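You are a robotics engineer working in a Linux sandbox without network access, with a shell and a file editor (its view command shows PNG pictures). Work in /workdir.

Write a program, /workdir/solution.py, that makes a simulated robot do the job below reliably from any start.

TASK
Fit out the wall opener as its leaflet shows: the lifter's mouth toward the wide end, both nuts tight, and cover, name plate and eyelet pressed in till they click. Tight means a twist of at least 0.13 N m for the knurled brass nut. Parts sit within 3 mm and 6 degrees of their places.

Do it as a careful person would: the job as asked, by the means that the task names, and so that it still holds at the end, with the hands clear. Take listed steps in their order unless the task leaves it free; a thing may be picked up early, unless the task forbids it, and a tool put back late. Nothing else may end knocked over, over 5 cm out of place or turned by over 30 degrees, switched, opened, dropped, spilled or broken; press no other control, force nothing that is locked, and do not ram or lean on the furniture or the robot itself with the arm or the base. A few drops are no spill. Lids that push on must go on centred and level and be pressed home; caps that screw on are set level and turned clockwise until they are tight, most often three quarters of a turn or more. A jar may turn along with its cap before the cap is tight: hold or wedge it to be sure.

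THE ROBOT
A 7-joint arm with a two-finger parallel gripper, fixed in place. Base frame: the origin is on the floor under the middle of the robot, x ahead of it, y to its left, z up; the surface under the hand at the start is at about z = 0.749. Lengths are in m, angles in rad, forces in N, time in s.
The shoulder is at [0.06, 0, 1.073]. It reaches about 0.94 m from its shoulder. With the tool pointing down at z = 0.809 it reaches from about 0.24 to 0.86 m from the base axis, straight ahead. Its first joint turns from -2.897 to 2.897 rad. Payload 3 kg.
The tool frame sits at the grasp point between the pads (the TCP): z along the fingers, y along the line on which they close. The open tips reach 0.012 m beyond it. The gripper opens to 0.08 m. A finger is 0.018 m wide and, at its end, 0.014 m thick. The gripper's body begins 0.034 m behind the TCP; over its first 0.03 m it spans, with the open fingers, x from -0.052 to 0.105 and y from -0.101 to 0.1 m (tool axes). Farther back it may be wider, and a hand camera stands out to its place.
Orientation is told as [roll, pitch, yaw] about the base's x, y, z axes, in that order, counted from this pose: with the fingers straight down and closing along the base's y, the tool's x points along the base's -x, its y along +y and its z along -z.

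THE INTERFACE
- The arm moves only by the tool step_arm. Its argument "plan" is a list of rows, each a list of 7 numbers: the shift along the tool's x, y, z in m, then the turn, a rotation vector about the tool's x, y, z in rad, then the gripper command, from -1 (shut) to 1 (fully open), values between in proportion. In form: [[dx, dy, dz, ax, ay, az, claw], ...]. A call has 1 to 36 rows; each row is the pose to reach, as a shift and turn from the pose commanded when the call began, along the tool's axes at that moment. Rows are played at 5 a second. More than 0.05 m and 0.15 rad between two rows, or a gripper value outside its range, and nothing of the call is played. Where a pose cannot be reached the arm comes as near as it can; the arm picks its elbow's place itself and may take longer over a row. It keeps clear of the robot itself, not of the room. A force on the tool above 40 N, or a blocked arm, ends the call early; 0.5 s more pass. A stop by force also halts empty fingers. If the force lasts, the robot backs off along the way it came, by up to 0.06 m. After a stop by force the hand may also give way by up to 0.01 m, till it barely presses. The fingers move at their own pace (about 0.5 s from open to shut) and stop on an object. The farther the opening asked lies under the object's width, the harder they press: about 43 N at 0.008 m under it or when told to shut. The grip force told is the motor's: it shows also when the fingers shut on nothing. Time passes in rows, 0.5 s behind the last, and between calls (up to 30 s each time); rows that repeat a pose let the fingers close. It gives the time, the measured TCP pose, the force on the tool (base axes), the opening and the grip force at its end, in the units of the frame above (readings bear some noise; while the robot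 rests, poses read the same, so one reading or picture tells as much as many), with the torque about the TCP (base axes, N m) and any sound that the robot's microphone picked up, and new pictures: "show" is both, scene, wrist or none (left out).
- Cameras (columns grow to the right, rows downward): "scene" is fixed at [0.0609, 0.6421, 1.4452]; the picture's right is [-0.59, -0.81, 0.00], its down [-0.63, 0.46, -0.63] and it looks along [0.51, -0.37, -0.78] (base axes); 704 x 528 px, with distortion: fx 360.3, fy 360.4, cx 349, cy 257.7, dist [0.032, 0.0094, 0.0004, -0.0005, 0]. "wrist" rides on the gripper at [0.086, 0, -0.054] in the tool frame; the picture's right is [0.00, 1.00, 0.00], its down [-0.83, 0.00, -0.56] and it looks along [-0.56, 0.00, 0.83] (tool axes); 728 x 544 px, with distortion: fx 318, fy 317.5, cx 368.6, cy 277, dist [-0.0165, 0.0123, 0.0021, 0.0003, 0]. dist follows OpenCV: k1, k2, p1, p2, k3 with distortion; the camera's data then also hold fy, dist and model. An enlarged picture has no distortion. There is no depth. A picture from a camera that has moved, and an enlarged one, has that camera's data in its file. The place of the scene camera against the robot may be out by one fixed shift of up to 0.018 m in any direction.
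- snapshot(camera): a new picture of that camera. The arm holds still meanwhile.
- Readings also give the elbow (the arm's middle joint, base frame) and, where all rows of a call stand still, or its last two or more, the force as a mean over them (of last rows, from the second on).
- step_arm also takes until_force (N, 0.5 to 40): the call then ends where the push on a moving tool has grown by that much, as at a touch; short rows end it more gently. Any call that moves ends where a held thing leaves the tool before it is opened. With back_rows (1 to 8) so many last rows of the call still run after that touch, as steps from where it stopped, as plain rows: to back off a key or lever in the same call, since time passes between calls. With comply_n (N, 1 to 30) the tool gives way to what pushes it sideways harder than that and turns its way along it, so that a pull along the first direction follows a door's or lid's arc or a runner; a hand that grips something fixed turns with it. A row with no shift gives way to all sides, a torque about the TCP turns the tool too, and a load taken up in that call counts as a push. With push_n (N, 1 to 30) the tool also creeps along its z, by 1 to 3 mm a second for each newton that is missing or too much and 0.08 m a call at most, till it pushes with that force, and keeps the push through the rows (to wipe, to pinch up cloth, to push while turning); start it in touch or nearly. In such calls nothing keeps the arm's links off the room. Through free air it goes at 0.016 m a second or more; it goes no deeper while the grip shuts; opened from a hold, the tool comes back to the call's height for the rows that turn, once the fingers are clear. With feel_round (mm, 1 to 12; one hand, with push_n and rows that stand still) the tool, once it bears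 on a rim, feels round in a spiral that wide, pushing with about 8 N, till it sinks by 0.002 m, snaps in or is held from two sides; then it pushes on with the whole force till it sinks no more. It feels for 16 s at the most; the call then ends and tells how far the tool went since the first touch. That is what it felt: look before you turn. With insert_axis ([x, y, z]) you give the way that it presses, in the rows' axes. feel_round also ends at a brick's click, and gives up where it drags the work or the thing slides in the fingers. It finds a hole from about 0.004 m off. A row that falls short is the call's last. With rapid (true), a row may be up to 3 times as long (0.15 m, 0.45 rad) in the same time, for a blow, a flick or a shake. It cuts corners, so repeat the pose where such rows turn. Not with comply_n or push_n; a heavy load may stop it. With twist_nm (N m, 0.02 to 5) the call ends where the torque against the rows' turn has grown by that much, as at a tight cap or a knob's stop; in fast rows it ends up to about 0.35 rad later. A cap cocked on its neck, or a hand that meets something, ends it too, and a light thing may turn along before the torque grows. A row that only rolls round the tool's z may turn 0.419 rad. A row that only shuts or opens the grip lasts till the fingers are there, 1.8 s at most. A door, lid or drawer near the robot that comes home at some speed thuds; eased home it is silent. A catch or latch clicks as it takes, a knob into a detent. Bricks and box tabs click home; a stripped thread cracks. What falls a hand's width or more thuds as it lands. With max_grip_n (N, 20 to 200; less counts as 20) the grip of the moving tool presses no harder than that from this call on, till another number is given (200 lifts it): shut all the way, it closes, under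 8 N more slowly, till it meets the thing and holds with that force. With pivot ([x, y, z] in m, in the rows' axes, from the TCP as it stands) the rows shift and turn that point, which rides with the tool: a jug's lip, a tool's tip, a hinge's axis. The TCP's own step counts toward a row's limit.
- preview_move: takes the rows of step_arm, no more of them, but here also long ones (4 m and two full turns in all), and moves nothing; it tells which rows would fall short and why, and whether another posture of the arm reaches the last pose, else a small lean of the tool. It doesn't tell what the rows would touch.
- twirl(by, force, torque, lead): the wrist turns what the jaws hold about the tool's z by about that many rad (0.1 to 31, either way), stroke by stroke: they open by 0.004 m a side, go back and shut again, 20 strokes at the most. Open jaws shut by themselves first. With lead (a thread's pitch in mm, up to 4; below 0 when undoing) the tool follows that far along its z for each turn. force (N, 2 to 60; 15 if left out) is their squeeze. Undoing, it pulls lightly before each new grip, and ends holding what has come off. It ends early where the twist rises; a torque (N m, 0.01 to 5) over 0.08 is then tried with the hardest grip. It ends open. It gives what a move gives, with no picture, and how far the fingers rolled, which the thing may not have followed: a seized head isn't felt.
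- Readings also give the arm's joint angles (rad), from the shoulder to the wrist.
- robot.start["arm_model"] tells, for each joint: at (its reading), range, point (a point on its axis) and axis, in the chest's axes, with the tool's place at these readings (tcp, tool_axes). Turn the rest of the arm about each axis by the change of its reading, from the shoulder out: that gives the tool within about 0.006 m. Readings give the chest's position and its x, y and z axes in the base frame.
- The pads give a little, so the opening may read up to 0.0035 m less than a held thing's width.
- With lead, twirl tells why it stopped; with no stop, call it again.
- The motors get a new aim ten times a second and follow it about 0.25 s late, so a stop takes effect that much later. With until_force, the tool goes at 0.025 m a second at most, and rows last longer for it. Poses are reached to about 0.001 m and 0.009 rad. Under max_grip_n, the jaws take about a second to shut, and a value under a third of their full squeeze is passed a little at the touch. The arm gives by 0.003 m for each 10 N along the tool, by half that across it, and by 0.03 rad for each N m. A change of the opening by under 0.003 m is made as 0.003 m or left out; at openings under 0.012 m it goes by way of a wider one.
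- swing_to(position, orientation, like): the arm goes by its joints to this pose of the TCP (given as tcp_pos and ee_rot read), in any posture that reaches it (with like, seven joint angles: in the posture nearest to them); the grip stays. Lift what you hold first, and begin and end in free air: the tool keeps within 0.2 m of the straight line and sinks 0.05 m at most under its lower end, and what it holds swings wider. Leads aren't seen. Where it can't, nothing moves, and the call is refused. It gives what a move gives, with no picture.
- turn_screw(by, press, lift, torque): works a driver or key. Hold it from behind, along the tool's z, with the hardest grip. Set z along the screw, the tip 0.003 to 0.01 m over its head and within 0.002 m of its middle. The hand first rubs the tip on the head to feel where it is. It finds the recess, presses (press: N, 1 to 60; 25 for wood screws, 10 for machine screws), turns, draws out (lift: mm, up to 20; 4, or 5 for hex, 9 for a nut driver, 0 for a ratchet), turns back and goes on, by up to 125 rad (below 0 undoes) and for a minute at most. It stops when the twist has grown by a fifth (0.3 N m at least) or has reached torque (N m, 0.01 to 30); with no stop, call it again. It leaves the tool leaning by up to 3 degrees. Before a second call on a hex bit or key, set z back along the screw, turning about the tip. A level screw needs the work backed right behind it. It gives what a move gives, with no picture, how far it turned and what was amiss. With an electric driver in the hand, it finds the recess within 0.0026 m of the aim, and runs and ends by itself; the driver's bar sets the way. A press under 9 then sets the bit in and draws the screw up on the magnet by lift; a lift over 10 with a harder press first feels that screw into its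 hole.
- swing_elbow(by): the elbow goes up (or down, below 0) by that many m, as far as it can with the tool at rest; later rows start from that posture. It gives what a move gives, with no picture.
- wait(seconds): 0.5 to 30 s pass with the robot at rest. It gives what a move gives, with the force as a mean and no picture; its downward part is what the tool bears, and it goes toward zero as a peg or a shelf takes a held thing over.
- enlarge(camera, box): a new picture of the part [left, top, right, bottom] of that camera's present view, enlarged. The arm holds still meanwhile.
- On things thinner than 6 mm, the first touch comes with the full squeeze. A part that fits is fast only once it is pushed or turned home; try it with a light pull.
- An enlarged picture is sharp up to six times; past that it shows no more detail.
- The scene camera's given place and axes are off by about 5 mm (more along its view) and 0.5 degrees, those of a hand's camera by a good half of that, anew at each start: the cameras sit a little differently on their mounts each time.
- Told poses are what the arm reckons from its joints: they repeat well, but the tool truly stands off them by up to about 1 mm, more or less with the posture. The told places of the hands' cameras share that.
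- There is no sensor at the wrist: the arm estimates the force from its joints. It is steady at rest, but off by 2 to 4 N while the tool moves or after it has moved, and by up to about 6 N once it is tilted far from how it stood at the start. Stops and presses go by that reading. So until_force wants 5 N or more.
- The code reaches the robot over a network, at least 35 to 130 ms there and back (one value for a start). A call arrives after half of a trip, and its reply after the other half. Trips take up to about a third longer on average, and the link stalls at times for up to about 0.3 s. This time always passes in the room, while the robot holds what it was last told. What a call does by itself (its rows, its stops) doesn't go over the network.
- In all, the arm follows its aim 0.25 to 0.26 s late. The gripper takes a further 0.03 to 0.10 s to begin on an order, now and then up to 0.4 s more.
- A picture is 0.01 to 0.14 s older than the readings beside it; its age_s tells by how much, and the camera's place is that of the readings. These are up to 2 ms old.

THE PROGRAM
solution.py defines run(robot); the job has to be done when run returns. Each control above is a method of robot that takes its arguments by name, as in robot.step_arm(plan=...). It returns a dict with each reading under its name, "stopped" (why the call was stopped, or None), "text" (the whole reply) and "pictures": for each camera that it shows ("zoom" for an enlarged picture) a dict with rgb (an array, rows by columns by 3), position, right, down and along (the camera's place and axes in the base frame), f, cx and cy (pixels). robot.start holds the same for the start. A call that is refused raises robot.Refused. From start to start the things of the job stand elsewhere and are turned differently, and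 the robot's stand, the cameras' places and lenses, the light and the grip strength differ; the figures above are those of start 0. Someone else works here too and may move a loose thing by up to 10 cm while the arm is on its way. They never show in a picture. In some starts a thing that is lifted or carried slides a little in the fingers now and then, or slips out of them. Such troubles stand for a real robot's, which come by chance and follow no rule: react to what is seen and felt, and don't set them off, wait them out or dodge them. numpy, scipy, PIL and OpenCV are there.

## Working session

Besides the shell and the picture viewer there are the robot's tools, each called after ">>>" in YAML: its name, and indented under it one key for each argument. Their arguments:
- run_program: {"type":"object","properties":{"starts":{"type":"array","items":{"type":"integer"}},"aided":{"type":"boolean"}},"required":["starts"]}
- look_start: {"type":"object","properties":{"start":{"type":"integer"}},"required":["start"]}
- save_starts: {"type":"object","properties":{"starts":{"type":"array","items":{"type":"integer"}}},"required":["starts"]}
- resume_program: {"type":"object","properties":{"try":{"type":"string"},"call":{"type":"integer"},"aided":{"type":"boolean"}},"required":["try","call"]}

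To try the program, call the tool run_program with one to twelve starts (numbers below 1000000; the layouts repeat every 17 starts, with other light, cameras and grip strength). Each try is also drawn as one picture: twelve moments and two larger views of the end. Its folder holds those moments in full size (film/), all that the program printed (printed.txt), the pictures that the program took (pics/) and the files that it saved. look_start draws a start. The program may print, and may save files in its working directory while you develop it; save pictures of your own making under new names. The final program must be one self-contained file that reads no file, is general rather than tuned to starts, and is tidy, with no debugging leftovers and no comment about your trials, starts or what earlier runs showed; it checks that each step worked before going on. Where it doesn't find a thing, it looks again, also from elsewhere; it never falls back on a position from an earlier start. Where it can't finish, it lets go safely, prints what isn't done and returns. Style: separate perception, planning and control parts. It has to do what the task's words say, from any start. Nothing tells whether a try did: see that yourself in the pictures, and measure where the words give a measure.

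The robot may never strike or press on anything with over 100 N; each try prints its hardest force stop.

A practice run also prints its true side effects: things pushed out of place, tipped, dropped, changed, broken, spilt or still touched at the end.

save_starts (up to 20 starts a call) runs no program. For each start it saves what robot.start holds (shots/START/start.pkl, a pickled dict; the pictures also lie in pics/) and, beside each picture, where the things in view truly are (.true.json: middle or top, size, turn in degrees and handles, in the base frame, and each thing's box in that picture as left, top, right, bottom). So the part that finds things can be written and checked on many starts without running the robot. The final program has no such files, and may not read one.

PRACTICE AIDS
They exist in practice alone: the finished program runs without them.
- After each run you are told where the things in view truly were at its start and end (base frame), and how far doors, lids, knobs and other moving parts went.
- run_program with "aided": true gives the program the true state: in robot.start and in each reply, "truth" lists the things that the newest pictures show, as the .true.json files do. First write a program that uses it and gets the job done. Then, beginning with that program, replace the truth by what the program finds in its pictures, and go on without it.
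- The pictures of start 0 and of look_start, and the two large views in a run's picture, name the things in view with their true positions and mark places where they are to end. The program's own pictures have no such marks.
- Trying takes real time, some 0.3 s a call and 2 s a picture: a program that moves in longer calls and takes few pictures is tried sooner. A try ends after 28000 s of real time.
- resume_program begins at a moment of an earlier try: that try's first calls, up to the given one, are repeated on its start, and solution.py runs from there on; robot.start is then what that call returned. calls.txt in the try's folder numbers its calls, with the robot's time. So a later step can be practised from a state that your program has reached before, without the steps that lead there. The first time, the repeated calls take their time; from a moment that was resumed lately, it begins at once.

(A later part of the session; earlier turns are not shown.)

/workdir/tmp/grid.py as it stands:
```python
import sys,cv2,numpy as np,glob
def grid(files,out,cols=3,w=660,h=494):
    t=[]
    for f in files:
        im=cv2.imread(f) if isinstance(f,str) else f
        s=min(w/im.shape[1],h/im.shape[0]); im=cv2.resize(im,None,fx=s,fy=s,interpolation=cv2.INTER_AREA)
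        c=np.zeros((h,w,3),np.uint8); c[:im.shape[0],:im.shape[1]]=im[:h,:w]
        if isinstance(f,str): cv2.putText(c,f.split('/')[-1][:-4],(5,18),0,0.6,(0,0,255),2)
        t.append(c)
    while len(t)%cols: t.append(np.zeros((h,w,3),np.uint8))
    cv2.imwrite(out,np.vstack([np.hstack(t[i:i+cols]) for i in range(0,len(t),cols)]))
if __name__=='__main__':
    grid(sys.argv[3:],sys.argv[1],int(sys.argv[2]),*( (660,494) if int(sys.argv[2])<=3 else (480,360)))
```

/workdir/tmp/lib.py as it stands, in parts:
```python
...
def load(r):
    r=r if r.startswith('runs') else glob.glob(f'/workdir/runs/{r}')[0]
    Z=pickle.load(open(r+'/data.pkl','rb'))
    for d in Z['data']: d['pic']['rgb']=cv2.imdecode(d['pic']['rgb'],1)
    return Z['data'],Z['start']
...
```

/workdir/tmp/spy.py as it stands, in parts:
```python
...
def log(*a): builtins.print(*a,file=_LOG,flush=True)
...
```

>>> run_program:
  starts: [0,2,3,6,7,13]
  aided: true

```text
start 0: the program ran to its end; ended at 838 s after 369 calls; force stops 0; side effects: none; picture: runs/020_start0/film.png
truly, at the start (base frame, m): pot magnet middle [0.297, 0.403, 0.745], turned 110.0 degrees; hooded iron lifter middle [0.342, 0.674, 0.752], turned -149.0 degrees; walnut magnet cover middle [0.305, 0.309, 0.748], turned -168.0 degrees; green name plate middle [0.412, 0.479, 0.747], turned -25.0 degrees; brass hanging eyelet middle [0.355, 0.505, 0.748], turned 86.0 degrees; knurled brass nut middle [0.372, 0.36, 0.748], turned -114.0 degrees; knurled brass nut middle [0.356, 0.449, 0.748], turned 123.0 degrees; caddy end panel middle [0.385, 0.205, 0.808], turned 0.0 degrees; caddy cross divider middle [0.363, 0.16, 0.779], turned 0.0 degrees; pine slat middle [0.45, 0.04, 0.758], turned -90.0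 degrees; pine slat middle [0.45, 0.078, 0.758], turned -90.0 degrees; walnut slat middle [0.45, 0.003, 0.758], turned -90.0 degrees; caddy end panel middle [0.543, 0.16, 0.808], turned 0.0 degrees; pine slat middle [0.45, 0.115, 0.758], turned -90.0 degrees; walnut slat middle [0.45, -0.035, 0.758], turned -90.0 degrees; pine slat middle [0.45, -0.072, 0.758], turned -90.0 degrees
truly, at the end (base frame, m): hooded iron lifter middle [0.529, 0.496, 0.781], turned -90.0 degrees; walnut magnet cover middle [0.531, 0.408, 0.772], turned 180.0 degrees; green name plate middle [0.531, 0.352, 0.771], turned -90.0 degrees; brass hanging eyelet middle [0.529, 0.577, 0.769], turned 75.0 degrees; knurled brass nut middle [0.53, 0.46, 0.783], turned -100.0 degrees; knurled brass nut middle [0.53, 0.532, 0.783], turned 101.0 degrees; opener plaque middle [0.53, 0.46, 0.766], turned -90.0 degrees; caddy end panel middle [0.385, 0.205, 0.808], turned 0.0 degrees; caddy cross divider middle [0.565, 0.205, 0.779], turned 0.0 degrees; caddy end panel middle [0.543, 0.16, 0.808], turned 0.0 degrees; leaflet middle [0.792, 0.459, 0.873], turned -88.0 degrees; caddy cross divider middle [0.363, 0.16, 0.779], turned 0.0 degrees; pine slat middle [0.45, 0.115, 0.758], turned -90.0 degrees
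truly, parts that move: brown carton right bottom flap turns from 90 (shut) to 0 (open) degrees: -0 at the start, -0 to -0 on the way, -0 at the end; brown carton right wall turns from 90 (shut) to 0 (open) degrees: 2 at the start, 2 to 2 on the way, 2 at the end; brown carton back bottom flap turns from 90 (shut) to 0 (open) degrees: 0 at the start, 0 to 0 on the way, 0 at the end
Setback: the nut has slid too far in the fingers.
The wall opener is fitted out.

start 2: the program ran to its end; ended at 843 s after 367 calls; force stops 0; side effects: none; picture: runs/020_start2/film.png
truly, at the start (base frame, m): pot magnet middle [0.367, 0.324, 0.745], turned 72.0 degrees; hooded iron lifter middle [0.355, 0.597, 0.752], turned 91.0 degrees; walnut magnet cover middle [0.301, 0.311, 0.748], turned -80.0 degrees; green name plate middle [0.306, 0.434, 0.747], turned 157.0 degrees; brass hanging eyelet middle [0.313, 0.503, 0.748], turned 115.0 degrees; knurled brass nut middle [0.367, 0.463, 0.748], turned -105.0 degrees; knurled brass nut middle [0.41, 0.513, 0.748], turned -4.0 degrees; caddy end panel middle [0.543, 0.16, 0.808], turned 0.0 degrees; caddy end panel middle [0.385, 0.205, 0.808], turned 0.0 degrees; pine slat middle [0.45, 0.115, 0.758], turned -90.0 degrees; pine slat middle [0.45, 0.078, 0.758], turned -90.0 degrees; caddy cross divider middle [0.363, 0.16, 0.779], turned 0.0 degrees; pine slat middle [0.45, 0.04, 0.758], turned -90.0 degrees; caddy cross divider middle [0.565, 0.205, 0.779], turned 0.0 degrees; walnut slat middle [0.45, 0.003, 0.758], turned -90.0 degrees; walnut slat middle [0.45, -0.035, 0.758], turned -90.0 degrees
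truly, at the end (base frame, m): hooded iron lifter middle [0.529, 0.496, 0.781], turned -91.0 degrees; walnut magnet cover middle [0.529, 0.408, 0.772], turned -92.0 degrees; green name plate middle [0.529, 0.352, 0.771], turned -90.0 degrees; brass hanging eyelet middle [0.529, 0.577, 0.769], turned 103.0 degrees; knurled brass nut middle [0.529, 0.46, 0.783], turned -117.0 degrees; knurled brass nut middle [0.529, 0.532, 0.783], turned -50.0 degrees; opener plaque middle [0.529, 0.46, 0.766], turned -90.0 degrees; caddy end panel middle [0.385, 0.205, 0.808], turned 0.0 degrees; caddy cross divider middle [0.565, 0.205, 0.779], turned 0.0 degrees; leaflet middle [0.791, 0.468, 0.873], turned -90.0 degrees; caddy end panel middle [0.543, 0.16, 0.808], turned 0.0 degrees; caddy cross divider middle [0.363, 0.16, 0.779], turned 0.0 degrees; pine slat middle [0.45, 0.115, 0.758], turned -90.0 degrees
truly, parts that move: brown carton right bottom flap turns from 90 (shut) to 0 (open) degrees: -0 at the start, -0 to -0 on the way, -0 at the end; brown carton right wall turns from 90 (shut) to 0 (open) degrees: 2 at the start, 2 to 2 on the way, 2 at the end
Setback: the nut slipped out of the fingers.
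The wall opener is fitted out.

start 3: the program ran to its end; ended at 241 s after 115 calls; force stops 0; side effects: none; picture: runs/020_start3/film.png
truly, at the start (base frame, m): pot magnet middle [0.507, 0.27, 0.745], turned -89.0 degrees; hooded iron lifter middle [0.458, 0.665, 0.752], turned -120.0 degrees; walnut magnet cover middle [0.49, 0.458, 0.748], turned 90.0 degrees; green name plate middle [0.456, 0.351, 0.747], turned -168.0 degrees; brass hanging eyelet middle [0.475, 0.578, 0.748], turned 48.0 degrees; knurled brass nut middle [0.426, 0.573, 0.748], turned -95.0 degrees; knurled brass nut middle [0.395, 0.322, 0.748], turned -36.0 degrees
truly, at the end (base frame, m): pot magnet middle [0.507, 0.27, 0.745], turned -89.0 degrees; hooded iron lifter middle [0.458, 0.665, 0.752], turned -120.0 degrees; walnut magnet cover middle [0.49, 0.458, 0.748], turned 90.0 degrees; green name plate middle [0.456, 0.351, 0.747], turned -168.0 degrees; brass hanging eyelet middle [0.475, 0.578, 0.748], turned 48.0 degrees; knurled brass nut middle [0.426, 0.573, 0.748], turned -95.0 degrees; knurled brass nut middle [0.395, 0.322, 0.748], turned -36.0 degrees; opener plaque middle [0.63, 0.46, 0.766], turned -90.0 degrees; caddy end panel middle [0.485, 0.205, 0.808], turned 0.0 degrees; caddy cross divider middle [0.665, 0.205, 0.779], turned 0.0 degrees; caddy end panel middle [0.643, 0.16, 0.808], turned 0.0 degrees; leaflet middle [0.923, 0.468, 0.873], turned -89.0 degrees; caddy cross divider middle [0.463, 0.16, 0.779], turned 0.0 degrees; pine slat middle [0.55, 0.116, 0.758], turned -90.0 degrees
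Setback: the magnet is no longer where it was.
Setback: the magnet is no longer where it was.
Setback: the magnet is no longer where it was.
Setback: the magnet is no longer where it was.
Setback: the magnet is no longer where it was.
Setback: the magnet is no longer where it was.
Setback: the magnet is no longer where it was.
Not done: magnet, cover, name plate, eyelet, lifter, first nut, second nut.

start 6: the program ran to its end; ended at 863 s after 371 calls; force stops 0; side effects: none; picture: runs/020_start6/film.png
truly, at the start (base frame, m): pot magnet middle [0.498, 0.265, 0.745], turned -5.0 degrees; hooded iron lifter middle [0.424, 0.512, 0.752], turned -14.0 degrees; walnut magnet cover middle [0.481, 0.43, 0.748], turned 22.0 degrees; green name plate middle [0.394, 0.356, 0.747], turned -64.0 degrees; brass hanging eyelet middle [0.431, 0.611, 0.748], turned -132.0 degrees; knurled brass nut middle [0.501, 0.362, 0.748], turned 164.0 degrees; knurled brass nut middle [0.415, 0.299, 0.748], turned 92.0 degrees; caddy end panel middle [0.485, 0.205, 0.808], turned 0.0 degrees; caddy cross divider middle [0.463, 0.16, 0.779], turned 0.0 degrees
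truly, at the end (base frame, m): hooded iron lifter middle [0.629, 0.497, 0.781], turned -90.0 degrees; walnut magnet cover middle [0.629, 0.408, 0.772], turned 10.0 degrees; green name plate middle [0.629, 0.352, 0.771], turned -90.0 degrees; brass hanging eyelet middle [0.63, 0.577, 0.769], turned 173.0 degrees; knurled brass nut middle [0.629, 0.532, 0.783], turned 141.0 degrees; knurled brass nut middle [0.629, 0.46, 0.783], turned -118.0 degrees; opener plaque middle [0.629, 0.46, 0.766], turned -90.0 degrees; caddy end panel middle [0.485, 0.205, 0.808], turned 0.0 degrees; caddy cross divider middle [0.665, 0.205, 0.779], turned 0.0 degrees; caddy end panel middle [0.643, 0.16, 0.808], turned 0.0 degrees; leaflet middle [0.899, 0.46, 0.873], turned -90.0 degrees; caddy cross divider middle [0.463, 0.16, 0.779], turned 0.0 degrees; pine slat middle [0.55, 0.116, 0.758], turned -90.0 degrees
truly, parts that move: brown carton right top flap turns from 90 (shut) to 0 (open) degrees: -0 at the start, -0 to -0 on the way, -0 at the end; brown carton right wall turns from 90 (shut) to 0 (open) degrees: 2 at the start, 2 to 2 on the way, 2 at the end
Setback: the magnet is no longer where it was.
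The wall opener is fitted out.

start 7: the program ran to its end; ended at 947 s after 431 calls; force stops 0; side effects: none; picture: runs/020_start7/film.png
truly, at the start (base frame, m): pot magnet middle [0.37, 0.729, 0.745], turned 66.0 degrees; hooded iron lifter middle [0.362, 0.642, 0.752], turned -163.0 degrees; walnut magnet cover middle [0.429, 0.405, 0.748], turned -172.0 degrees; green name plate middle [0.356, 0.546, 0.747], turned -93.0 degrees; brass hanging eyelet middle [0.461, 0.582, 0.748], turned -86.0 degrees; knurled brass nut middle [0.382, 0.476, 0.748], turned -164.0 degrees; knurled brass nut middle [0.353, 0.386, 0.748], turned 119.0 degrees; walnut slat middle [0.5, 0.103, 0.758], turned -90.0 degrees; walnut slat middle [0.5, 0.065, 0.758], turned -90.0 degrees; pine slat middle [0.5, 0.14, 0.758], turned -90.0 degrees; pine slat middle [0.5, 0.028, 0.758], turned -90.0 degrees; pine slat middle [0.5, 0.178, 0.758], turned -90.0 degrees; caddy cross divider middle [0.413, 0.26, 0.779], turned 0.0 degrees; pine slat middle [0.5, 0.215, 0.758], turned -90.0 degrees; caddy end panel middle [0.435, 0.305, 0.808], turned 0.0 degrees; caddy end panel middle [0.593, 0.26, 0.808], turned 0.0 degrees
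truly, at the end (base frame, m): hooded iron lifter middle [0.58, 0.596, 0.781], turned -91.0 degrees; walnut magnet cover middle [0.579, 0.508, 0.772], turned -179.0 degrees; green name plate middle [0.579, 0.452, 0.771], turned -91.0 degrees; brass hanging eyelet middle [0.581, 0.677, 0.769], turned -76.0 degrees; knurled brass nut middle [0.58, 0.56, 0.783], turned 178.0 degrees; knurled brass nut middle [0.58, 0.632, 0.783], turned -133.0 degrees; opener plaque middle [0.58, 0.56, 0.766], turned -91.0 degrees; caddy end panel middle [0.435, 0.305, 0.808], turned 0.0 degrees; caddy cross divider middle [0.615, 0.305, 0.779], turned 0.0 degrees; leaflet middle [0.841, 0.56, 0.873], turned -91.0 degrees; caddy end panel middle [0.593, 0.26, 0.808], turned 0.0 degrees; caddy cross divider middle [0.413, 0.26, 0.779], turned 0.0 degrees; pine slat middle [0.5, 0.215, 0.758], turned -90.0 degrees
truly, parts that move: brown carton right bottom flap turns from 90 (shut) to 0 (open) degrees: -0 at the start, -0 to -0 on the way, -0 at the end; brown carton right wall turns from 90 (shut) to 0 (open) degrees: 2 at the start, 2 to 2 on the way, 2 at the end; brown carton back bottom flap turns from 90 (shut) to 0 (open) degrees: 0 at the start, 0 to 0 on the way, 0 at the end
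Setback: the nut slipped out of the fingers.
Setback: the nut slipped out of the fingers.
Setback: the first nut is not all the way home.
The wall opener is fitted out.

start 13: the program ran to its end; ended at 484 s after 232 calls; force stops 0; side effects: none; picture: runs/020_start13/film.png
truly, at the start (base frame, m): pot magnet middle [0.412, 0.443, 0.745], turned 53.0 degrees; hooded iron lifter middle [0.513, 0.713, 0.752], turned -2.0 degrees; walnut magnet cover middle [0.365, 0.359, 0.748], turned -34.0 degrees; green name plate middle [0.389, 0.517, 0.747], turned 32.0 degrees; brass hanging eyelet middle [0.457, 0.586, 0.748], turned 90.0 degrees; knurled brass nut middle [0.374, 0.581, 0.748], turned 118.0 degrees; knurled brass nut middle [0.328, 0.519, 0.748], turned -2.0 degrees; caddy end panel middle [0.435, 0.255, 0.808], turned 0.0 degrees; caddy cross divider middle [0.413, 0.21, 0.779], turned 0.0 degrees; opener plaque middle [0.58, 0.51, 0.766], turned -90.0 degrees
truly, at the end (base frame, m): hooded iron lifter middle [0.497, 0.713, 0.752], turned -2.0 degrees; walnut magnet cover middle [0.58, 0.458, 0.772], turned -39.0 degrees; green name plate middle [0.58, 0.402, 0.771], turned -90.0 degrees; brass hanging eyelet middle [0.581, 0.627, 0.769], turned 124.0 degrees; knurled brass nut middle [0.374, 0.581, 0.748], turned 118.0 degrees; knurled brass nut middle [0.328, 0.519, 0.748], turned -2.0 degrees; opener plaque middle [0.58, 0.51, 0.766], turned -90.0 degrees; caddy end panel middle [0.435, 0.255, 0.808], turned 0.0 degrees; caddy cross divider middle [0.615, 0.255, 0.779], turned 0.0 degrees; caddy end panel middle [0.593, 0.21, 0.808], turned 0.0 degrees; leaflet middle [0.851, 0.509, 0.873], turned -90.0 degrees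; caddy cross divider middle [0.413, 0.21, 0.779], turned 0.0 degrees; pine slat middle [0.5, 0.166, 0.758], turned -90.0 degrees
truly, parts that move: brown carton right wall turns from 90 (shut) to 0 (open) degrees: 2 at the start, 2 to 2 on the way, 2 at the end; brown carton right top flap turns from 90 (shut) to 0 (open) degrees: -0 at the start, -0 to -0 on the way, -0 at the end; brown carton right bottom flap turns from 90 (shut) to 0 (open) degrees: -0 at the start, -0 to -0 on the way, -0 at the end
Setback: the fingers did not close on the lifter.
Setback: the fingers did not close on the lifter.
Setback: the fingers did not close on the lifter.
Setback: the fingers did not close on the lifter.
Setback: the fingers did not close on the lifter.
Setback: the fingers did not close on the lifter.
Setback: the fingers did not close on the lifter.
Not done: lifter, first nut, second nut.
```

```bash
cd /workdir; cat > tmp/brief.sh <<'EOF'
#!/bin/bash
# compact view of a run's log
for r in "$@"; do echo "== $r"; grep -h '^PLAN\|^depth\|^felt\|^pressed\|^seated\|^strokes\|^PRINT\|^cpu\|REFUSED' /workdir/runs/$r/log.txt | sed -E 's/Grip\(width=([0-9.]+).*yaw=([-0-9.]{1,4})[0-9]*, x=([-0-9.]+), y=([-0-9.]+).*play=([0-9.]+).*\)\)/w\1 yaw\2 x\3 y\4 p\5/' | awk '/^strokes/{n=NF; s=$1" "$2" "$3" n="(n-3)" "; for(i=4;i<=n;i++) if($i ~ /\*/) s=s" "(i-3)":"$i; else if(i==4) s=s" "$i; print s; next}{print}' | tr '\n' ';' | sed 's/PLAN/\nPLAN/g; s/  */ /g; s/\[ /[/g'; echo; done
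EOF
chmod +x tmp/brief.sh; tmp/brief.sh 020_start0 020_start2 020_start6 020_start7 020_start13 | cut -c1-420
```

```text
== 020_start0

PLAN magnet True w0.025 yaw0.0 x0.0 y0.0 p0.011 0.0 lean 0;depth -4.3 0;seated [0.7 0.6 0.9 1.7 2.4 0. ] 0.74 0.77 1.0;
PLAN cover True w0.039799999999999995 yaw0.0 x0.0 y0.0 p0.011 0.0 lean 0;depth -5.2 1;seated [0.6 0.6 0.2 9.1 -3. -0. ] 0.9 0.96 1.0;
PLAN name plate True w0.026000000000000002 yaw-1.5 x0.0 y-0.016 p0.005 5.8 lean 0;depth -3.5 0;pressed 18 784.2 1;seated [0.1 0. 0.6 10.2 4.4 -3.8] 0.65 0.75 1.0;
PLAN eyelet True w0.024 yaw0.0 x0.0 y0.0 p0.011 0.0 lean 0;depth -0.3 0;felt True -6.2 0;pressed 18 784.9 0;pressed 32 783.4 1;seated [0. 0. 0.1 0.2 1.9 0. ] 0.89 0.93 1.0;
PLAN lifter True w0.04 yaw3.14 x0.002 y0.0 p0.011 0.9 lean -8;depth 1.5 0;seated [-0.6 -0.1 0.8 2.7 -0.4 8.9] 0.76 0.77 0.82;
PLAN first nut True w0.0206 yaw0.0 x0.0 y0.0 p0.011 0.1 lean 0;depth 13.3 0;felt False 13.1 0;PRINT Setback: the nut has slid too far in the fingers.;seated [0.7 -0.7 5. -23.5 8.6 0. ] 0.2 0.27 0.36;
PLAN first nut True w0.0206 yaw0.0 x0.0 y0.0 p0.011 0.1 lean 0;depth 13.0 0;felt True 12.8 0;seated [-0. -0.1 6.5 9.3 -7.3 -0. ] 0.73 0.71 1.0;seated [0.8 0.6 7.9 4.3 11.7 -0. ] 0.8 0.96 1.0;strokes 0.25 1.06 n=40 62 8:32* 10:45* 11:27* 13:51* 18:62* 20:22* 29:24* 38:9* 39:1* 40:3*;seated [-0.7 -0. 0.3 -2.4 -9.5 0. ] 0.73 0.67 1.0;
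PLAN second nut True w0.0206 yaw0.0 x0.0 y0.0 p0.011 0.1 lean 0;depth 13.1 0;felt True 13.0 0;seated [-0.7 0.6 5.7 24.3 0.7 -0. ] 0.74 0.67 1.0;seated [-0.1 0.1 6.2 11.2 -9.4 -0. ] 0.78 0.78 1.0;strokes 0.25 0.27 n=35 70 8:9* 12:22* 28:46* 30:21* 33:35* 34:6* 35:23*;seated [-0.7 0. 0. 13.8 -0.6 0. ] 0.74 0.78 1.0;PRINT The wall opener is fitted out.;cpu 61.046348608;
== 020_start2

PLAN magnet True w0.025 yaw0.0 x0.0 y0.0 p0.011 0.0 lean 0;depth -6.4 0;seated [-0.8 0.6 1.1 5.7 -16.9 -0. ] 0.82 0.75 1.0;
PLAN cover True w0.039799999999999995 yaw0.0 x0.0 y0.0 p0.011 0.0 lean 0;depth -5.5 1;seated [0.6 0.7 0.2 2.1 -9. 0. ] 0.9 0.95 1.0;
PLAN name plate True w0.026000000000000002 yaw-1.5 x0.0 y0.0 p0.011 1.5 lean 0;depth -1.7 0;felt True -3.9 0;pressed 18 783.8 1;seated [-0.7 0.8 0.9 6.5 2.9 -2.9] 0.72 0.8 1.0;
PLAN eyelet True w0.024 yaw0.0 x0.0 y0.0 p0.011 0.0 lean 0;depth -6.3 0;pressed 18 782.4 1;seated [0. 0.1 0.6 -4.2 4.3 -0. ] 0.88 0.97 1.0;
PLAN lifter True w0.04 yaw3.14 x0.002 y0.0 p0.011 1.2 lean -8;depth 14.8 0;felt True 1.9 0;seated [0.6 0.6 1.4 -2.8 -0.6 -3.8] 0.78 0.82 0.9;
PLAN first nut True w0.0206 yaw0.0 x0.0 y0.0 p0.011 0.1 lean 0;PRINT Setback: the nut slipped out of the fingers.;seated [0.7 -0.8 4.4 23.5 -13.9 -0. ] 0.2 0.26 0.35;
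PLAN first nut True w0.0206 yaw0.0 x0.0 y0.0 p0.011 0.1 lean 0;depth 12.8 0;felt True 11.7 0;seated [0. -0. 6.4 12.8 -15.1 -0. ] 0.77 0.82 1.0;seated [0.8 0.6 7.6 -2.1 13.2 -0. ] 0.76 0.97 1.0;strokes 0.16 1.08 n=43 62 3:40* 4:8* 9:18* 11:34* 12:41* 18:14* 21:22* 23:20* 26:48* 28:45* 29:22* 39:32* 41:23* 42:25* 43:3*;seated [-0.7 -0.1 0.1 8.6 3.8 -0. ] 0.76 0.71 1.0;
PLAN second nut True w0.0206 yaw0.0 x0.0 y0.0 p0.011 0.1 lean 0;depth 12.4 0;felt True 9.9 0;seated [0.7 -0.7 7.9 -4.4 1.1 -0. ] 0.77 0.82 1.0;seated [-0.7 0. 5.5 8.8 3.3 -0. ] 0.73 0.84 1.0;strokes 0.16 -0.42 n=36 1:47* 12:24* 16:39* 18:35* 27:33* 31:16* 34:17* 35:28* 36:1*;seated [0. 0. 0.9 -3. 3.7 -0. ] 0.78 0.78 1.0;PRINT The wall opener is fitted out.;cpu 52.739870176000004;
== 020_start6

PLAN magnet False w0.025 yaw0.0 x0.0 y0.0 p0.011 3.5 lean -22;PRINT Setback: the magnet is no longer where it was.;seated [0.8 0.1 2.7 -3.2 41.5 0. ] 0.55 0.61 0.19;
PLAN magnet False w0.025 yaw0.0 x0.0 y0.0 p0.011 3.6 lean -22;
PLAN magnet True w0.025 yaw0.0 x0.0 y0.0 p0.011 0.0 lean 0;depth -6.0 0;seated [0.8 0.7 0.9 -7.1 24.7 0. ] 0.97 0.78 1.0;
PLAN cover True w0.039799999999999995 yaw0.0 x0.0 y0.0 p0.011 0.0 lean 0;depth -6.0 1;seated [0.7 -0. 0. 0.9 0. 0. ] 0.9 0.94 1.0;
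PLAN name plate True w0.06 yaw3.14 x0.003 y0.0 p0.011 0.8 lean 0;depth -4.4 0;pressed 18 785.0 1;seated [0. -0.1 0.1 -5.4 -4.6 -1.9] 0.77 0.6 1.0;
PLAN eyelet True w0.024 yaw0.0 x0.0 y0.0 p0.011 2.4 lean -15;depth -7.2 0;pressed 18 785.4 1;seated [-0. 0. 0.2 1.3 3.7 0. ] 0.84 0.93 1.0;
PLAN lifter True w0.04 yaw3.14 x0.002 y0.0 p0.011 0.2 lean 0;depth 0.5 0;seated [-0.9 0.5 0.7 6.4 1.3 1.4] 0.77 0.73 1.0;
PLAN first nut True w0.0206 yaw0.0 x0.0 y0.0 p0.011 0.6 lean 0;depth 13.1 0;felt True 13.1 0;seated [0.7 -0.7 7.2 -1.2 -8.2 0. ] 0.77 0.78 1.0;seated [0.8 0.6 7.7 -4.8 24.7 0. ] 0.79 0.95 1.0;strokes 0.16 1.05 n=38 62 4:14* 24:23* 36:30* 37:10* 38:17*;seated [-0. -0.1 0.6 11.5 -0.9 -0. ] 0.75 0.72 1.0;
PLAN second nut True w0.0206 yaw0.0 x0.0 y0.0 p0.011 0.6 lean 0;depth 12.2 0;felt True 12.0 0;seated [-0.1 -0. 6.4 5.8 -15.5 0. ] 0.78 0.85 1.0;seated [-0.7 -0.1 5.3 9.5 4.8 0. ] 0.79 0.74 1.0;strokes 0.16 -0.77 n=34 70 4:57* 18:24* 32:14* 33:17* 34:55*;seated [-0. -0. 0.7 8.7 3. 0. ] 0.78 0.85 1.0;PRINT The wall opener is fitted out.;cpu 72.87771821999999;
== 020_start7

PLAN magnet True w0.025 yaw0.0 x0.0 y0.0 p0.011 0.9 lean 8;depth -6.0 0;seated [-0. 0.7 1.3 1.8 -14.2 0. ] 0.79 0.74 1.0;
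PLAN cover True w0.039799999999999995 yaw0.0 x0.0 y0.0 p0.011 0.0 lean 0;depth -1.2 0;felt True -5.7 1;seated [-0.1 -0. -0.5 7.7 14.6 0. ] 0.88 0.91 1.0;
PLAN name plate True w0.06 yaw3.14 x0.003 y0.0 p0.011 0.9 lean 0;depth -1.8 0;felt True -3.6 0;pressed 18 783.8 1;seated [-0.2 0. 0.2 -1.3 -4.5 0.4] 0.82 0.68 1.0;
PLAN eyelet True w0.024 yaw0.0 x0.0 y0.0 p0.011 3.1 lean 36;depth -6.4 0;pressed 18 786.7 1;seated [-0.6 0. 0.6 -2.1 13.5 -0. ] 0.86 0.93 1.0;
PLAN lifter True w0.04 yaw3.14 x0.002 y0.0 p0.011 1.1 lean -8;depth 1.5 0;seated [-0.8 0.3 1.7 -3.5 -15.5 7.8] 0.64 0.51 0.99;
PLAN first nut True w0.0206 yaw0.0 x0.0 y0.0 p0.011 0.6 lean 0;PRINT Setback: the nut slipped out of the fingers.;seated [0.7 -0.7 4.9 -18.3 0.9 -0. ] 0.22 0.22 0.37;
PLAN first nut True w0.0206 yaw0.0 x0.0 y0.0 p0.011 0.0 lean 0;PRINT Setback: the nut slipped out of the fingers.;seated [0.7 -0.7 5.2 -13.8 -10.9 0. ] 0.22 0.25 0.35;
PLAN first nut True w0.0206 yaw0.0 x0.0 y0.0 p0.011 0.1 lean 0;depth 12.6 0;felt True 11.4 0;seated [-0. -0. 6.9 25. -12.9 -0. ] 0.76 0.79 1.0;seated [-0.6 0. 6.7 -4.9 15.2 0. ] 0.77 0.96 1.0;strokes 0.18 0.86 n=41 60 2:15* 6:47* 10:12* 17:46* 21:33* 25:45* 28:24* 29:36* 34:60* 39:30* 40:7* 41:6*;seated [0.8 -0.6 1.9 -12.4 -9.7 -0. ] 0.73 0.64 1.0;PRINT Setback: the first nut is not all the way home.;seated [0. 0.1 1
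PLAN second nut True w0.0206 yaw0.0 x0.0 y0.0 p0.011 2.8 lean -15;depth 13.4 0;felt True 13.3 0;seated [0. -0.7 7.6 0.8 4.9 0. ] 0.79 0.89 1.0;seated [-0.6 -0. 6.3 4.2 8.7 0. ] 0.72 0.73 1.0;strokes 0.18 0.31 n=37 64 5:34* 14:17* 32:51* 35:24* 36:23* 37:25*;seated [0. -0. 0.7 3. 1.8 0. ] 0.73 0.7 1.0;PRINT The wall opener is fitted out.;cpu 72.336216428;
== 020_start13

PLAN magnet True w0.025 yaw0.0 x0.0 y0.0 p0.011 0.0 lean 0;depth -4.7 0;seated [0.7 0.6 0.8 16.8 23.6 -0. ] 0.71 0.78 1.0;
PLAN cover True w0.039799999999999995 yaw0.0 x0.0 y0.0 p0.011 0.0 lean 0;depth -1.2 0;felt True -5.5 1;seated [-0.8 0.5 0.1 1.1 7.6 0. ] 0.88 0.96 1.0;
PLAN name plate True w0.026000000000000002 yaw1.57 x0.0 y0.0 p0.011 1.4 lean 0;depth -1.1 0;felt True -3.6 0;pressed 18 785.3 1;seated [-0.2 -0.8 0.5 3.4 -10.3 -2.2] 0.64 0.58 0.56;
PLAN eyelet True w0.024 yaw0.0 x0.0 y0.0 p0.011 1.3 lean -15;depth -6.3 0;pressed 18 785.8 1;seated [0.1 -0. 0.2 7.4 0.2 -0. ] 0.87 0.97 1.0;
PLAN lifter False w0.026000000000000002 yaw-1.5 x0.0 y0.0 p0.011 7.9 lean 36;PRINT Setback: the fingers did not close on the lifter.;seated [0.7 0. -0.5 -4.8 9.9 -4.8] 0.08 0.12 0.23;
PLAN lifter False w0.026000000000000002 yaw-1.5 x0.0 y0.0 p0.011 7.7 lean 36;PRINT Setback: the fingers did not close on the lifter.;seated [0.7 -0.1 -0.6 5.9 13. -1.2] 0.07 0.12 0.31;
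PLAN lifter False w0.026000000000000002 yaw-1.5 x0.0 y0.0 p0.011 7.6 lean 36;PRINT Setback: the fingers did not close on the lifter.;seated [0.7 -0. -0.5 -3.9 10.7 -2.7] 0.07 0.1 0.24;
PLAN lifter False w0.026000000000000002 yaw-1.5 x0.0 y0.0 p0.011 7.5 lean 36;PRINT Setback: the fingers did not close on the lifter.;seated [0.7 -0. -0.5 1.3 2.6 -3. ] 0.07 0.11 0.28;
PLAN lifter False w0.026000000000000002 yaw-1.5 x0.0 y0.0 p0.011 7.4 lean 36;PRINT Setback: the fingers did not close on the lifter.;seated [0.7 -0. -0.6 5. 10.6 -2. ] 0.07 0.12 0.24;
PLAN lifter False w0.026000000000000002 yaw-1.5 x0.0 y0.0 p0.011 7.3 lean 36;PRINT Setback: the fingers did not close on the lifter.;seated [0.7 0. -0.3 -5.2 4.4 2.3] 0.08 0.09 0.27;
PLAN lifter False w0.026000000000000002 yaw-1.5 x0.0 y0.0 p0.011 7.3 lean 36;PRINT Setback: the fingers did not close on the lifter.;PRINT Not done: lifter, first nut, second nut.;cpu 83.314290126;
```

```bash
cd /workdir && grep -v '^   #' runs/020_start3/log.txt | cut -c1-200 | head -16; grep -m1 -B12 'no longer' runs/020_start6/log.txt | grep -v '^   #' | cut -c1-200;  grep -m1 -B8 'did not close' runs/020_start13/log.txt | cut -c1-220
```

```text
mount [-2.9 -0.3  2.5] 1.0
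plaque [0.6302 0.4623 0.7692] -89.98 0.66
seen [('lifter', [0.458, 0.667, 0.74], 0.8), ('cover', [0.491, 0.46, 0.74], 0.76), ('eyelet', [0.476, 0.581, 0.74], 0.73), ('nut', [0.426, 0.574, 0.74], 0.72), ('magnet', [0.508, 0.274, 0.74], 0.66), 
seen [('cover', [0.489, 0.457, 0.74], 0.93), ('nut', [0.424, 0.572, 0.74], 0.83), ('lifter', [0.457, 0.664, 0.74], 0.77), ('eyelet', [0.474, 0.577, 0.74], 0.74), ('magnet', [0.505, 0.27, 0.74], 0.73),
seen [('cover', [0.491, 0.461, 0.74], 0.88), ('lifter', [0.459, 0.667, 0.74], 0.74), ('name plate', [0.456, 0.354, 0.74], 0.74), ('eyelet', [0.476, 0.581, 0.74], 0.68), ('nut', [0.635, 0.421, 0.769], 
seen [('cover', [0.49, 0.456, 0.74], 0.95), ('nut', [0.425, 0.571, 0.74], 0.81), ('lifter', [0.458, 0.662, 0.74], 0.79), ('nut', [0.394, 0.32, 0.74], 0.76), ('magnet', [0.506, 0.269, 0.74], 0.71), ('e
confirm [('magnet', [0.507, 0.2693, 0.7404], np.float64(-0.0), 0.71)]
PLAN magnet True Grip(width=0.025, tips=0.0058, yaw=0.0, x=0.0, y=0.0, cost=0.0, play=0.011, leans=(-0.17453292519943295, 0.17453292519943295)) 3.2 lean -8
confirm [('magnet', [0.5071, 0.2703, 0.7404], np.float64(-0.0), 0.33)]
PRINT Setback: the magnet is no longer where it was.
follow [ 1.78 -0.13 -0.36  0.    0.   -2.76] 0.83
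seated [ 0.7 -0.1  2.6 26.2 21.9 -0. ] 0.52 0.51 0.09
seen [('cover', [0.49, 0.457, 0.74], 0.92), ('lifter', [0.459, 0.664, 0.74], 0.84), ('magnet', [0.507, 0.269, 0.74], 0.8), ('nut', [0.426, 0.572, 0.74], 0.78), ('eyelet', [0.476, 0.577, 0.74], 0.71), 
confirm [('magnet', [0.5066, 0.2692, 0.74], np.float64(-0.0), 0.79)]
PLAN magnet True Grip(width=0.025, tips=0.0058, yaw=0.0, x=0.0, y=0.0, cost=0.0, play=0.011, leans=(-0.17453292519943295, 0.17453292519943295)) 3.2 lean -8
confirm [('magnet', [0.5071, 0.2703, 0.74], np.float64(-0.0), 0.32)]
seen [('lifter', [0.423, 0.513, 0.741], 0.85), ('cover', [0.48, 0.432, 0.741], 0.78), ('nut', [0.499, 0.362, 0.741], 0.72), ('eyelet', [0.43, 0.611, 0.741], 0.7), ('nut', [0.634, 0.418, 0.77], 0.58)]
seen [('cover', [0.484, 0.431, 0.741], 0.84), ('lifter', [0.428, 0.512, 0.741], 0.83), ('magnet', [0.5, 0.266, 0.741], 0.73), ('nut', [0.504, 0.362, 0.741], 0.66), ('eyelet', [0.435, 0.61, 0.741], 0.6
confirm [('magnet', [0.4998, 0.2662, 0.7412], np.float64(-0.0), 0.58)]
PLAN magnet False Grip(width=0.025, tips=0.0025, yaw=0.0, x=0.0, y=0.0, cost=-0.1, play=0.011, leans=(inf, -inf)) 3.5 lean -22
confirm [('magnet', [0.4981, 0.2675, 0.7412], np.float64(-0.0), 0.43)]
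PRINT Setback: the magnet is no longer where it was.
   #113 step_ 5  223.2 [0.5121, 0.714, 0.803] [ -0.1  36.  -92.1] F [ 2.7  0.7 -1.1] Tz 0.25 0.0802 0.2   
   #114 step_ 2  224.4 [0.5121, 0.7142, 0.8035] [  0.   36.  -92.1] F [ 2.4  0.9 -0.9] Tz 0.21 0.0376 0.0   
   #115 enlarge wrist [165, 221, 564, 519] pic 37
confirm [('lifter', [0.5122, 0.7135, 0.7408], np.float64(-1.9), 0.71)]
   #116 step_ 3  226.0 [0.5116, 0.7134, 0.7893] [ -0.1  36.  -92.1] F [1.6 1.2 0. ] Tz 0.25 0.0376 0.1   
   #117 step_ 15 {'until_force': 9} 229.6 [0.5126, 0.7131, 0.7627] [  0.   36.  -92.1] F [ 1.9 -0.2  0.3] Tz 0.29 0.0376 0.1 [ 1.2  1.3 -0.3  1.   1.2  0.6  1.9]  
   #118 step_ 2  230.8 [0.5117, 0.7133, 0.7627] [  0.1  36.  -91.5] F [ 1.9  0.1 -0.2] Tz 0.32 0.0293 43.4   
   #119 step_ 2  232.0 [0.5121, 0.7129, 0.7629] [  0.1  36.  -91.9] F [ 1.   0.7 -0.5] Tz 0.21 0.0372 0.0   
PRINT Setback: the fingers did not close on the lifter.
```

```bash
cd /workdir && grep -m1 -B8 -A14 '^felt False' runs/020_start0/log.txt | cut -c1-250; cat > tmp/t22.py <<'EOF'
from lib import *
ims=[]
for run in ('020_start3','020_start6'):
    D,s=load(run)
    ims+=[d['pic']['rgb'][...,::-1] for d in D if d.get('kept',{}).get('confirm',{}).get('score',1)<0.44][:1]
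    ims+=[d['pic']['rgb'][...,::-1] for d in D if 'seated' in d.get('kept',{})][:1]
D,s=load('020_start13')
ims.append(D[37]['pic']['rgb'][...,::-1])
ims+=[d['pic']['rgb'][...,::-1] for d in D if d.get('kept',{}).get('seated',{}).get('seat')=='magnet'][:1]
grid(ims,'tmp/a.png',3,600,450)
EOF
python tmp/t22.py
```

```text
   #131 enlarge wrist [168, 202, 585, 514] pic 38
held firm [-0.3  0.   0.   0.   0.   0. ] 0.63
held slid [-1.4 -0.1  1.3  0.  25.1 -0. ] 0.81
follow [ 0.18 -0.23  0.15  0.    0.   -2.08] 0.79
   #132 step_ 2  228.2 [0.5298, 0.4625, 0.8132] [  0.3  -1.2 119.7] F [ 0.8 -0.1  0.2] Tz -0.09 0.0194 43.0   
   #133 step_ 14 {'until_force': 7} 230.5 [0.5299, 0.4623, 0.8006] [  0.4  -1.3 119.7] F [-0.9  0.4  1.4] Tz 0.07 0.0194 43.2 [ 0.7  0.7  0.1  1.8 -0.   0.7 -1.3] stopped in row 9: the force on the tool changed by as much as was asked; the commanded 
depth 13.3 0
   #134 step_ 3 {'push_n': 9, 'feel_round': 3, 'insert_axis': [0.025078724780510438, -3.78242568788482e-07, 0.9996854793199903]} 247.5 [0.5283, 0.4614, 0.8004] [ -0.3  -1.2 120.4] F [-0.1  0.6  7. ] Tz -0.04 0.0194 42.9   {'the tool went since the fi
felt False 13.1 0
   #135 step_ 3  248.7 [0.5284, 0.4598, 0.8088] [  0.   -1.3 120.4] F [ 0.1  0.6 -1.3] Tz -0.01 0.0194 43.3   
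   #136 enlarge wrist [163, 198, 589, 516] pic 39
held firm [-0.9  0.1  0.   0.   0.  -0. ] 0.86
held slid [-0.9  0.1 -0.1 -0.  -6.6 -0. ] 0.83
follow [ 1.82 -1.02  0.04  0.    0.    0.7 ] 0.93
PRINT Setback: the nut has slid too far in the fingers.
   #137 step_ 14  254.9 [0.3924, 0.5189, 0.7673] [  0.4  -1.7 137.9] F [-0.9  0.5  1.6] Tz 0.09 0.0194 43.3 [ 0.8  0.7  0.2  1.9 -0.2  0.5 -1.3]  
   #138 step_ 9 {'until_force': 6} 256.7 [0.3923, 0.5194, 0.7597] [  0.4  -1.6 137.8] F [-0.6 -0.1  1.6] Tz 0.07 0.0194 43.2 [ 0.8  0.7  0.2  1.9 -0.2  0.5 -1.3] stopped in row 6: the force on the tool changed by as much as was asked; the commanded p
   #139 step_ 2  257.9 [0.3923, 0.5194, 0.7597] [  0.4  -1.6 137.8] F [-0.4  0.1  1.3] Tz 0.06 0.0313 0.0   
   #140 step_ 4  259.3 [0.3922, 0.5188, 0.7997] [  0.4  -1.7 137.8] F [-0.4 -0.8  0.2] Tz 0.03 0.0313 0.0   
   #141 step_ 4  260.6 [0.3928, 0.5195, 0.8392] [  0.4  -1.7 137.8] F [ 0.1 -0.5  0.1] Tz 0.01 0.0313 0.2   
   #142 step_ 4  263.1 [0.3934, 0.5185, 0.9401] [  0.4  -1.7 137.8] F [-0.1  0.8  0.9] Tz -0.01 0.0313 0.0   
   #143 swing 0  265.1 [0.5285, 0.4596, 0.9401] [-1.00e-01 -3.00e-01  1.05e+02] F [-1.   0.6  0.5] Tz -0.08 0.0313 0.1 [ 0.8  0.5  0.   1.8 -0.   0.9 -1.1]  
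   #144 step_ 4  267.2 [0.5303, 0.4589, 0.844] [ 1.00e-01 -1.00e-01  1.05e+02] F [ 0.2  0.9 -0.6] Tz 0.07 0.0313 0.0   
```

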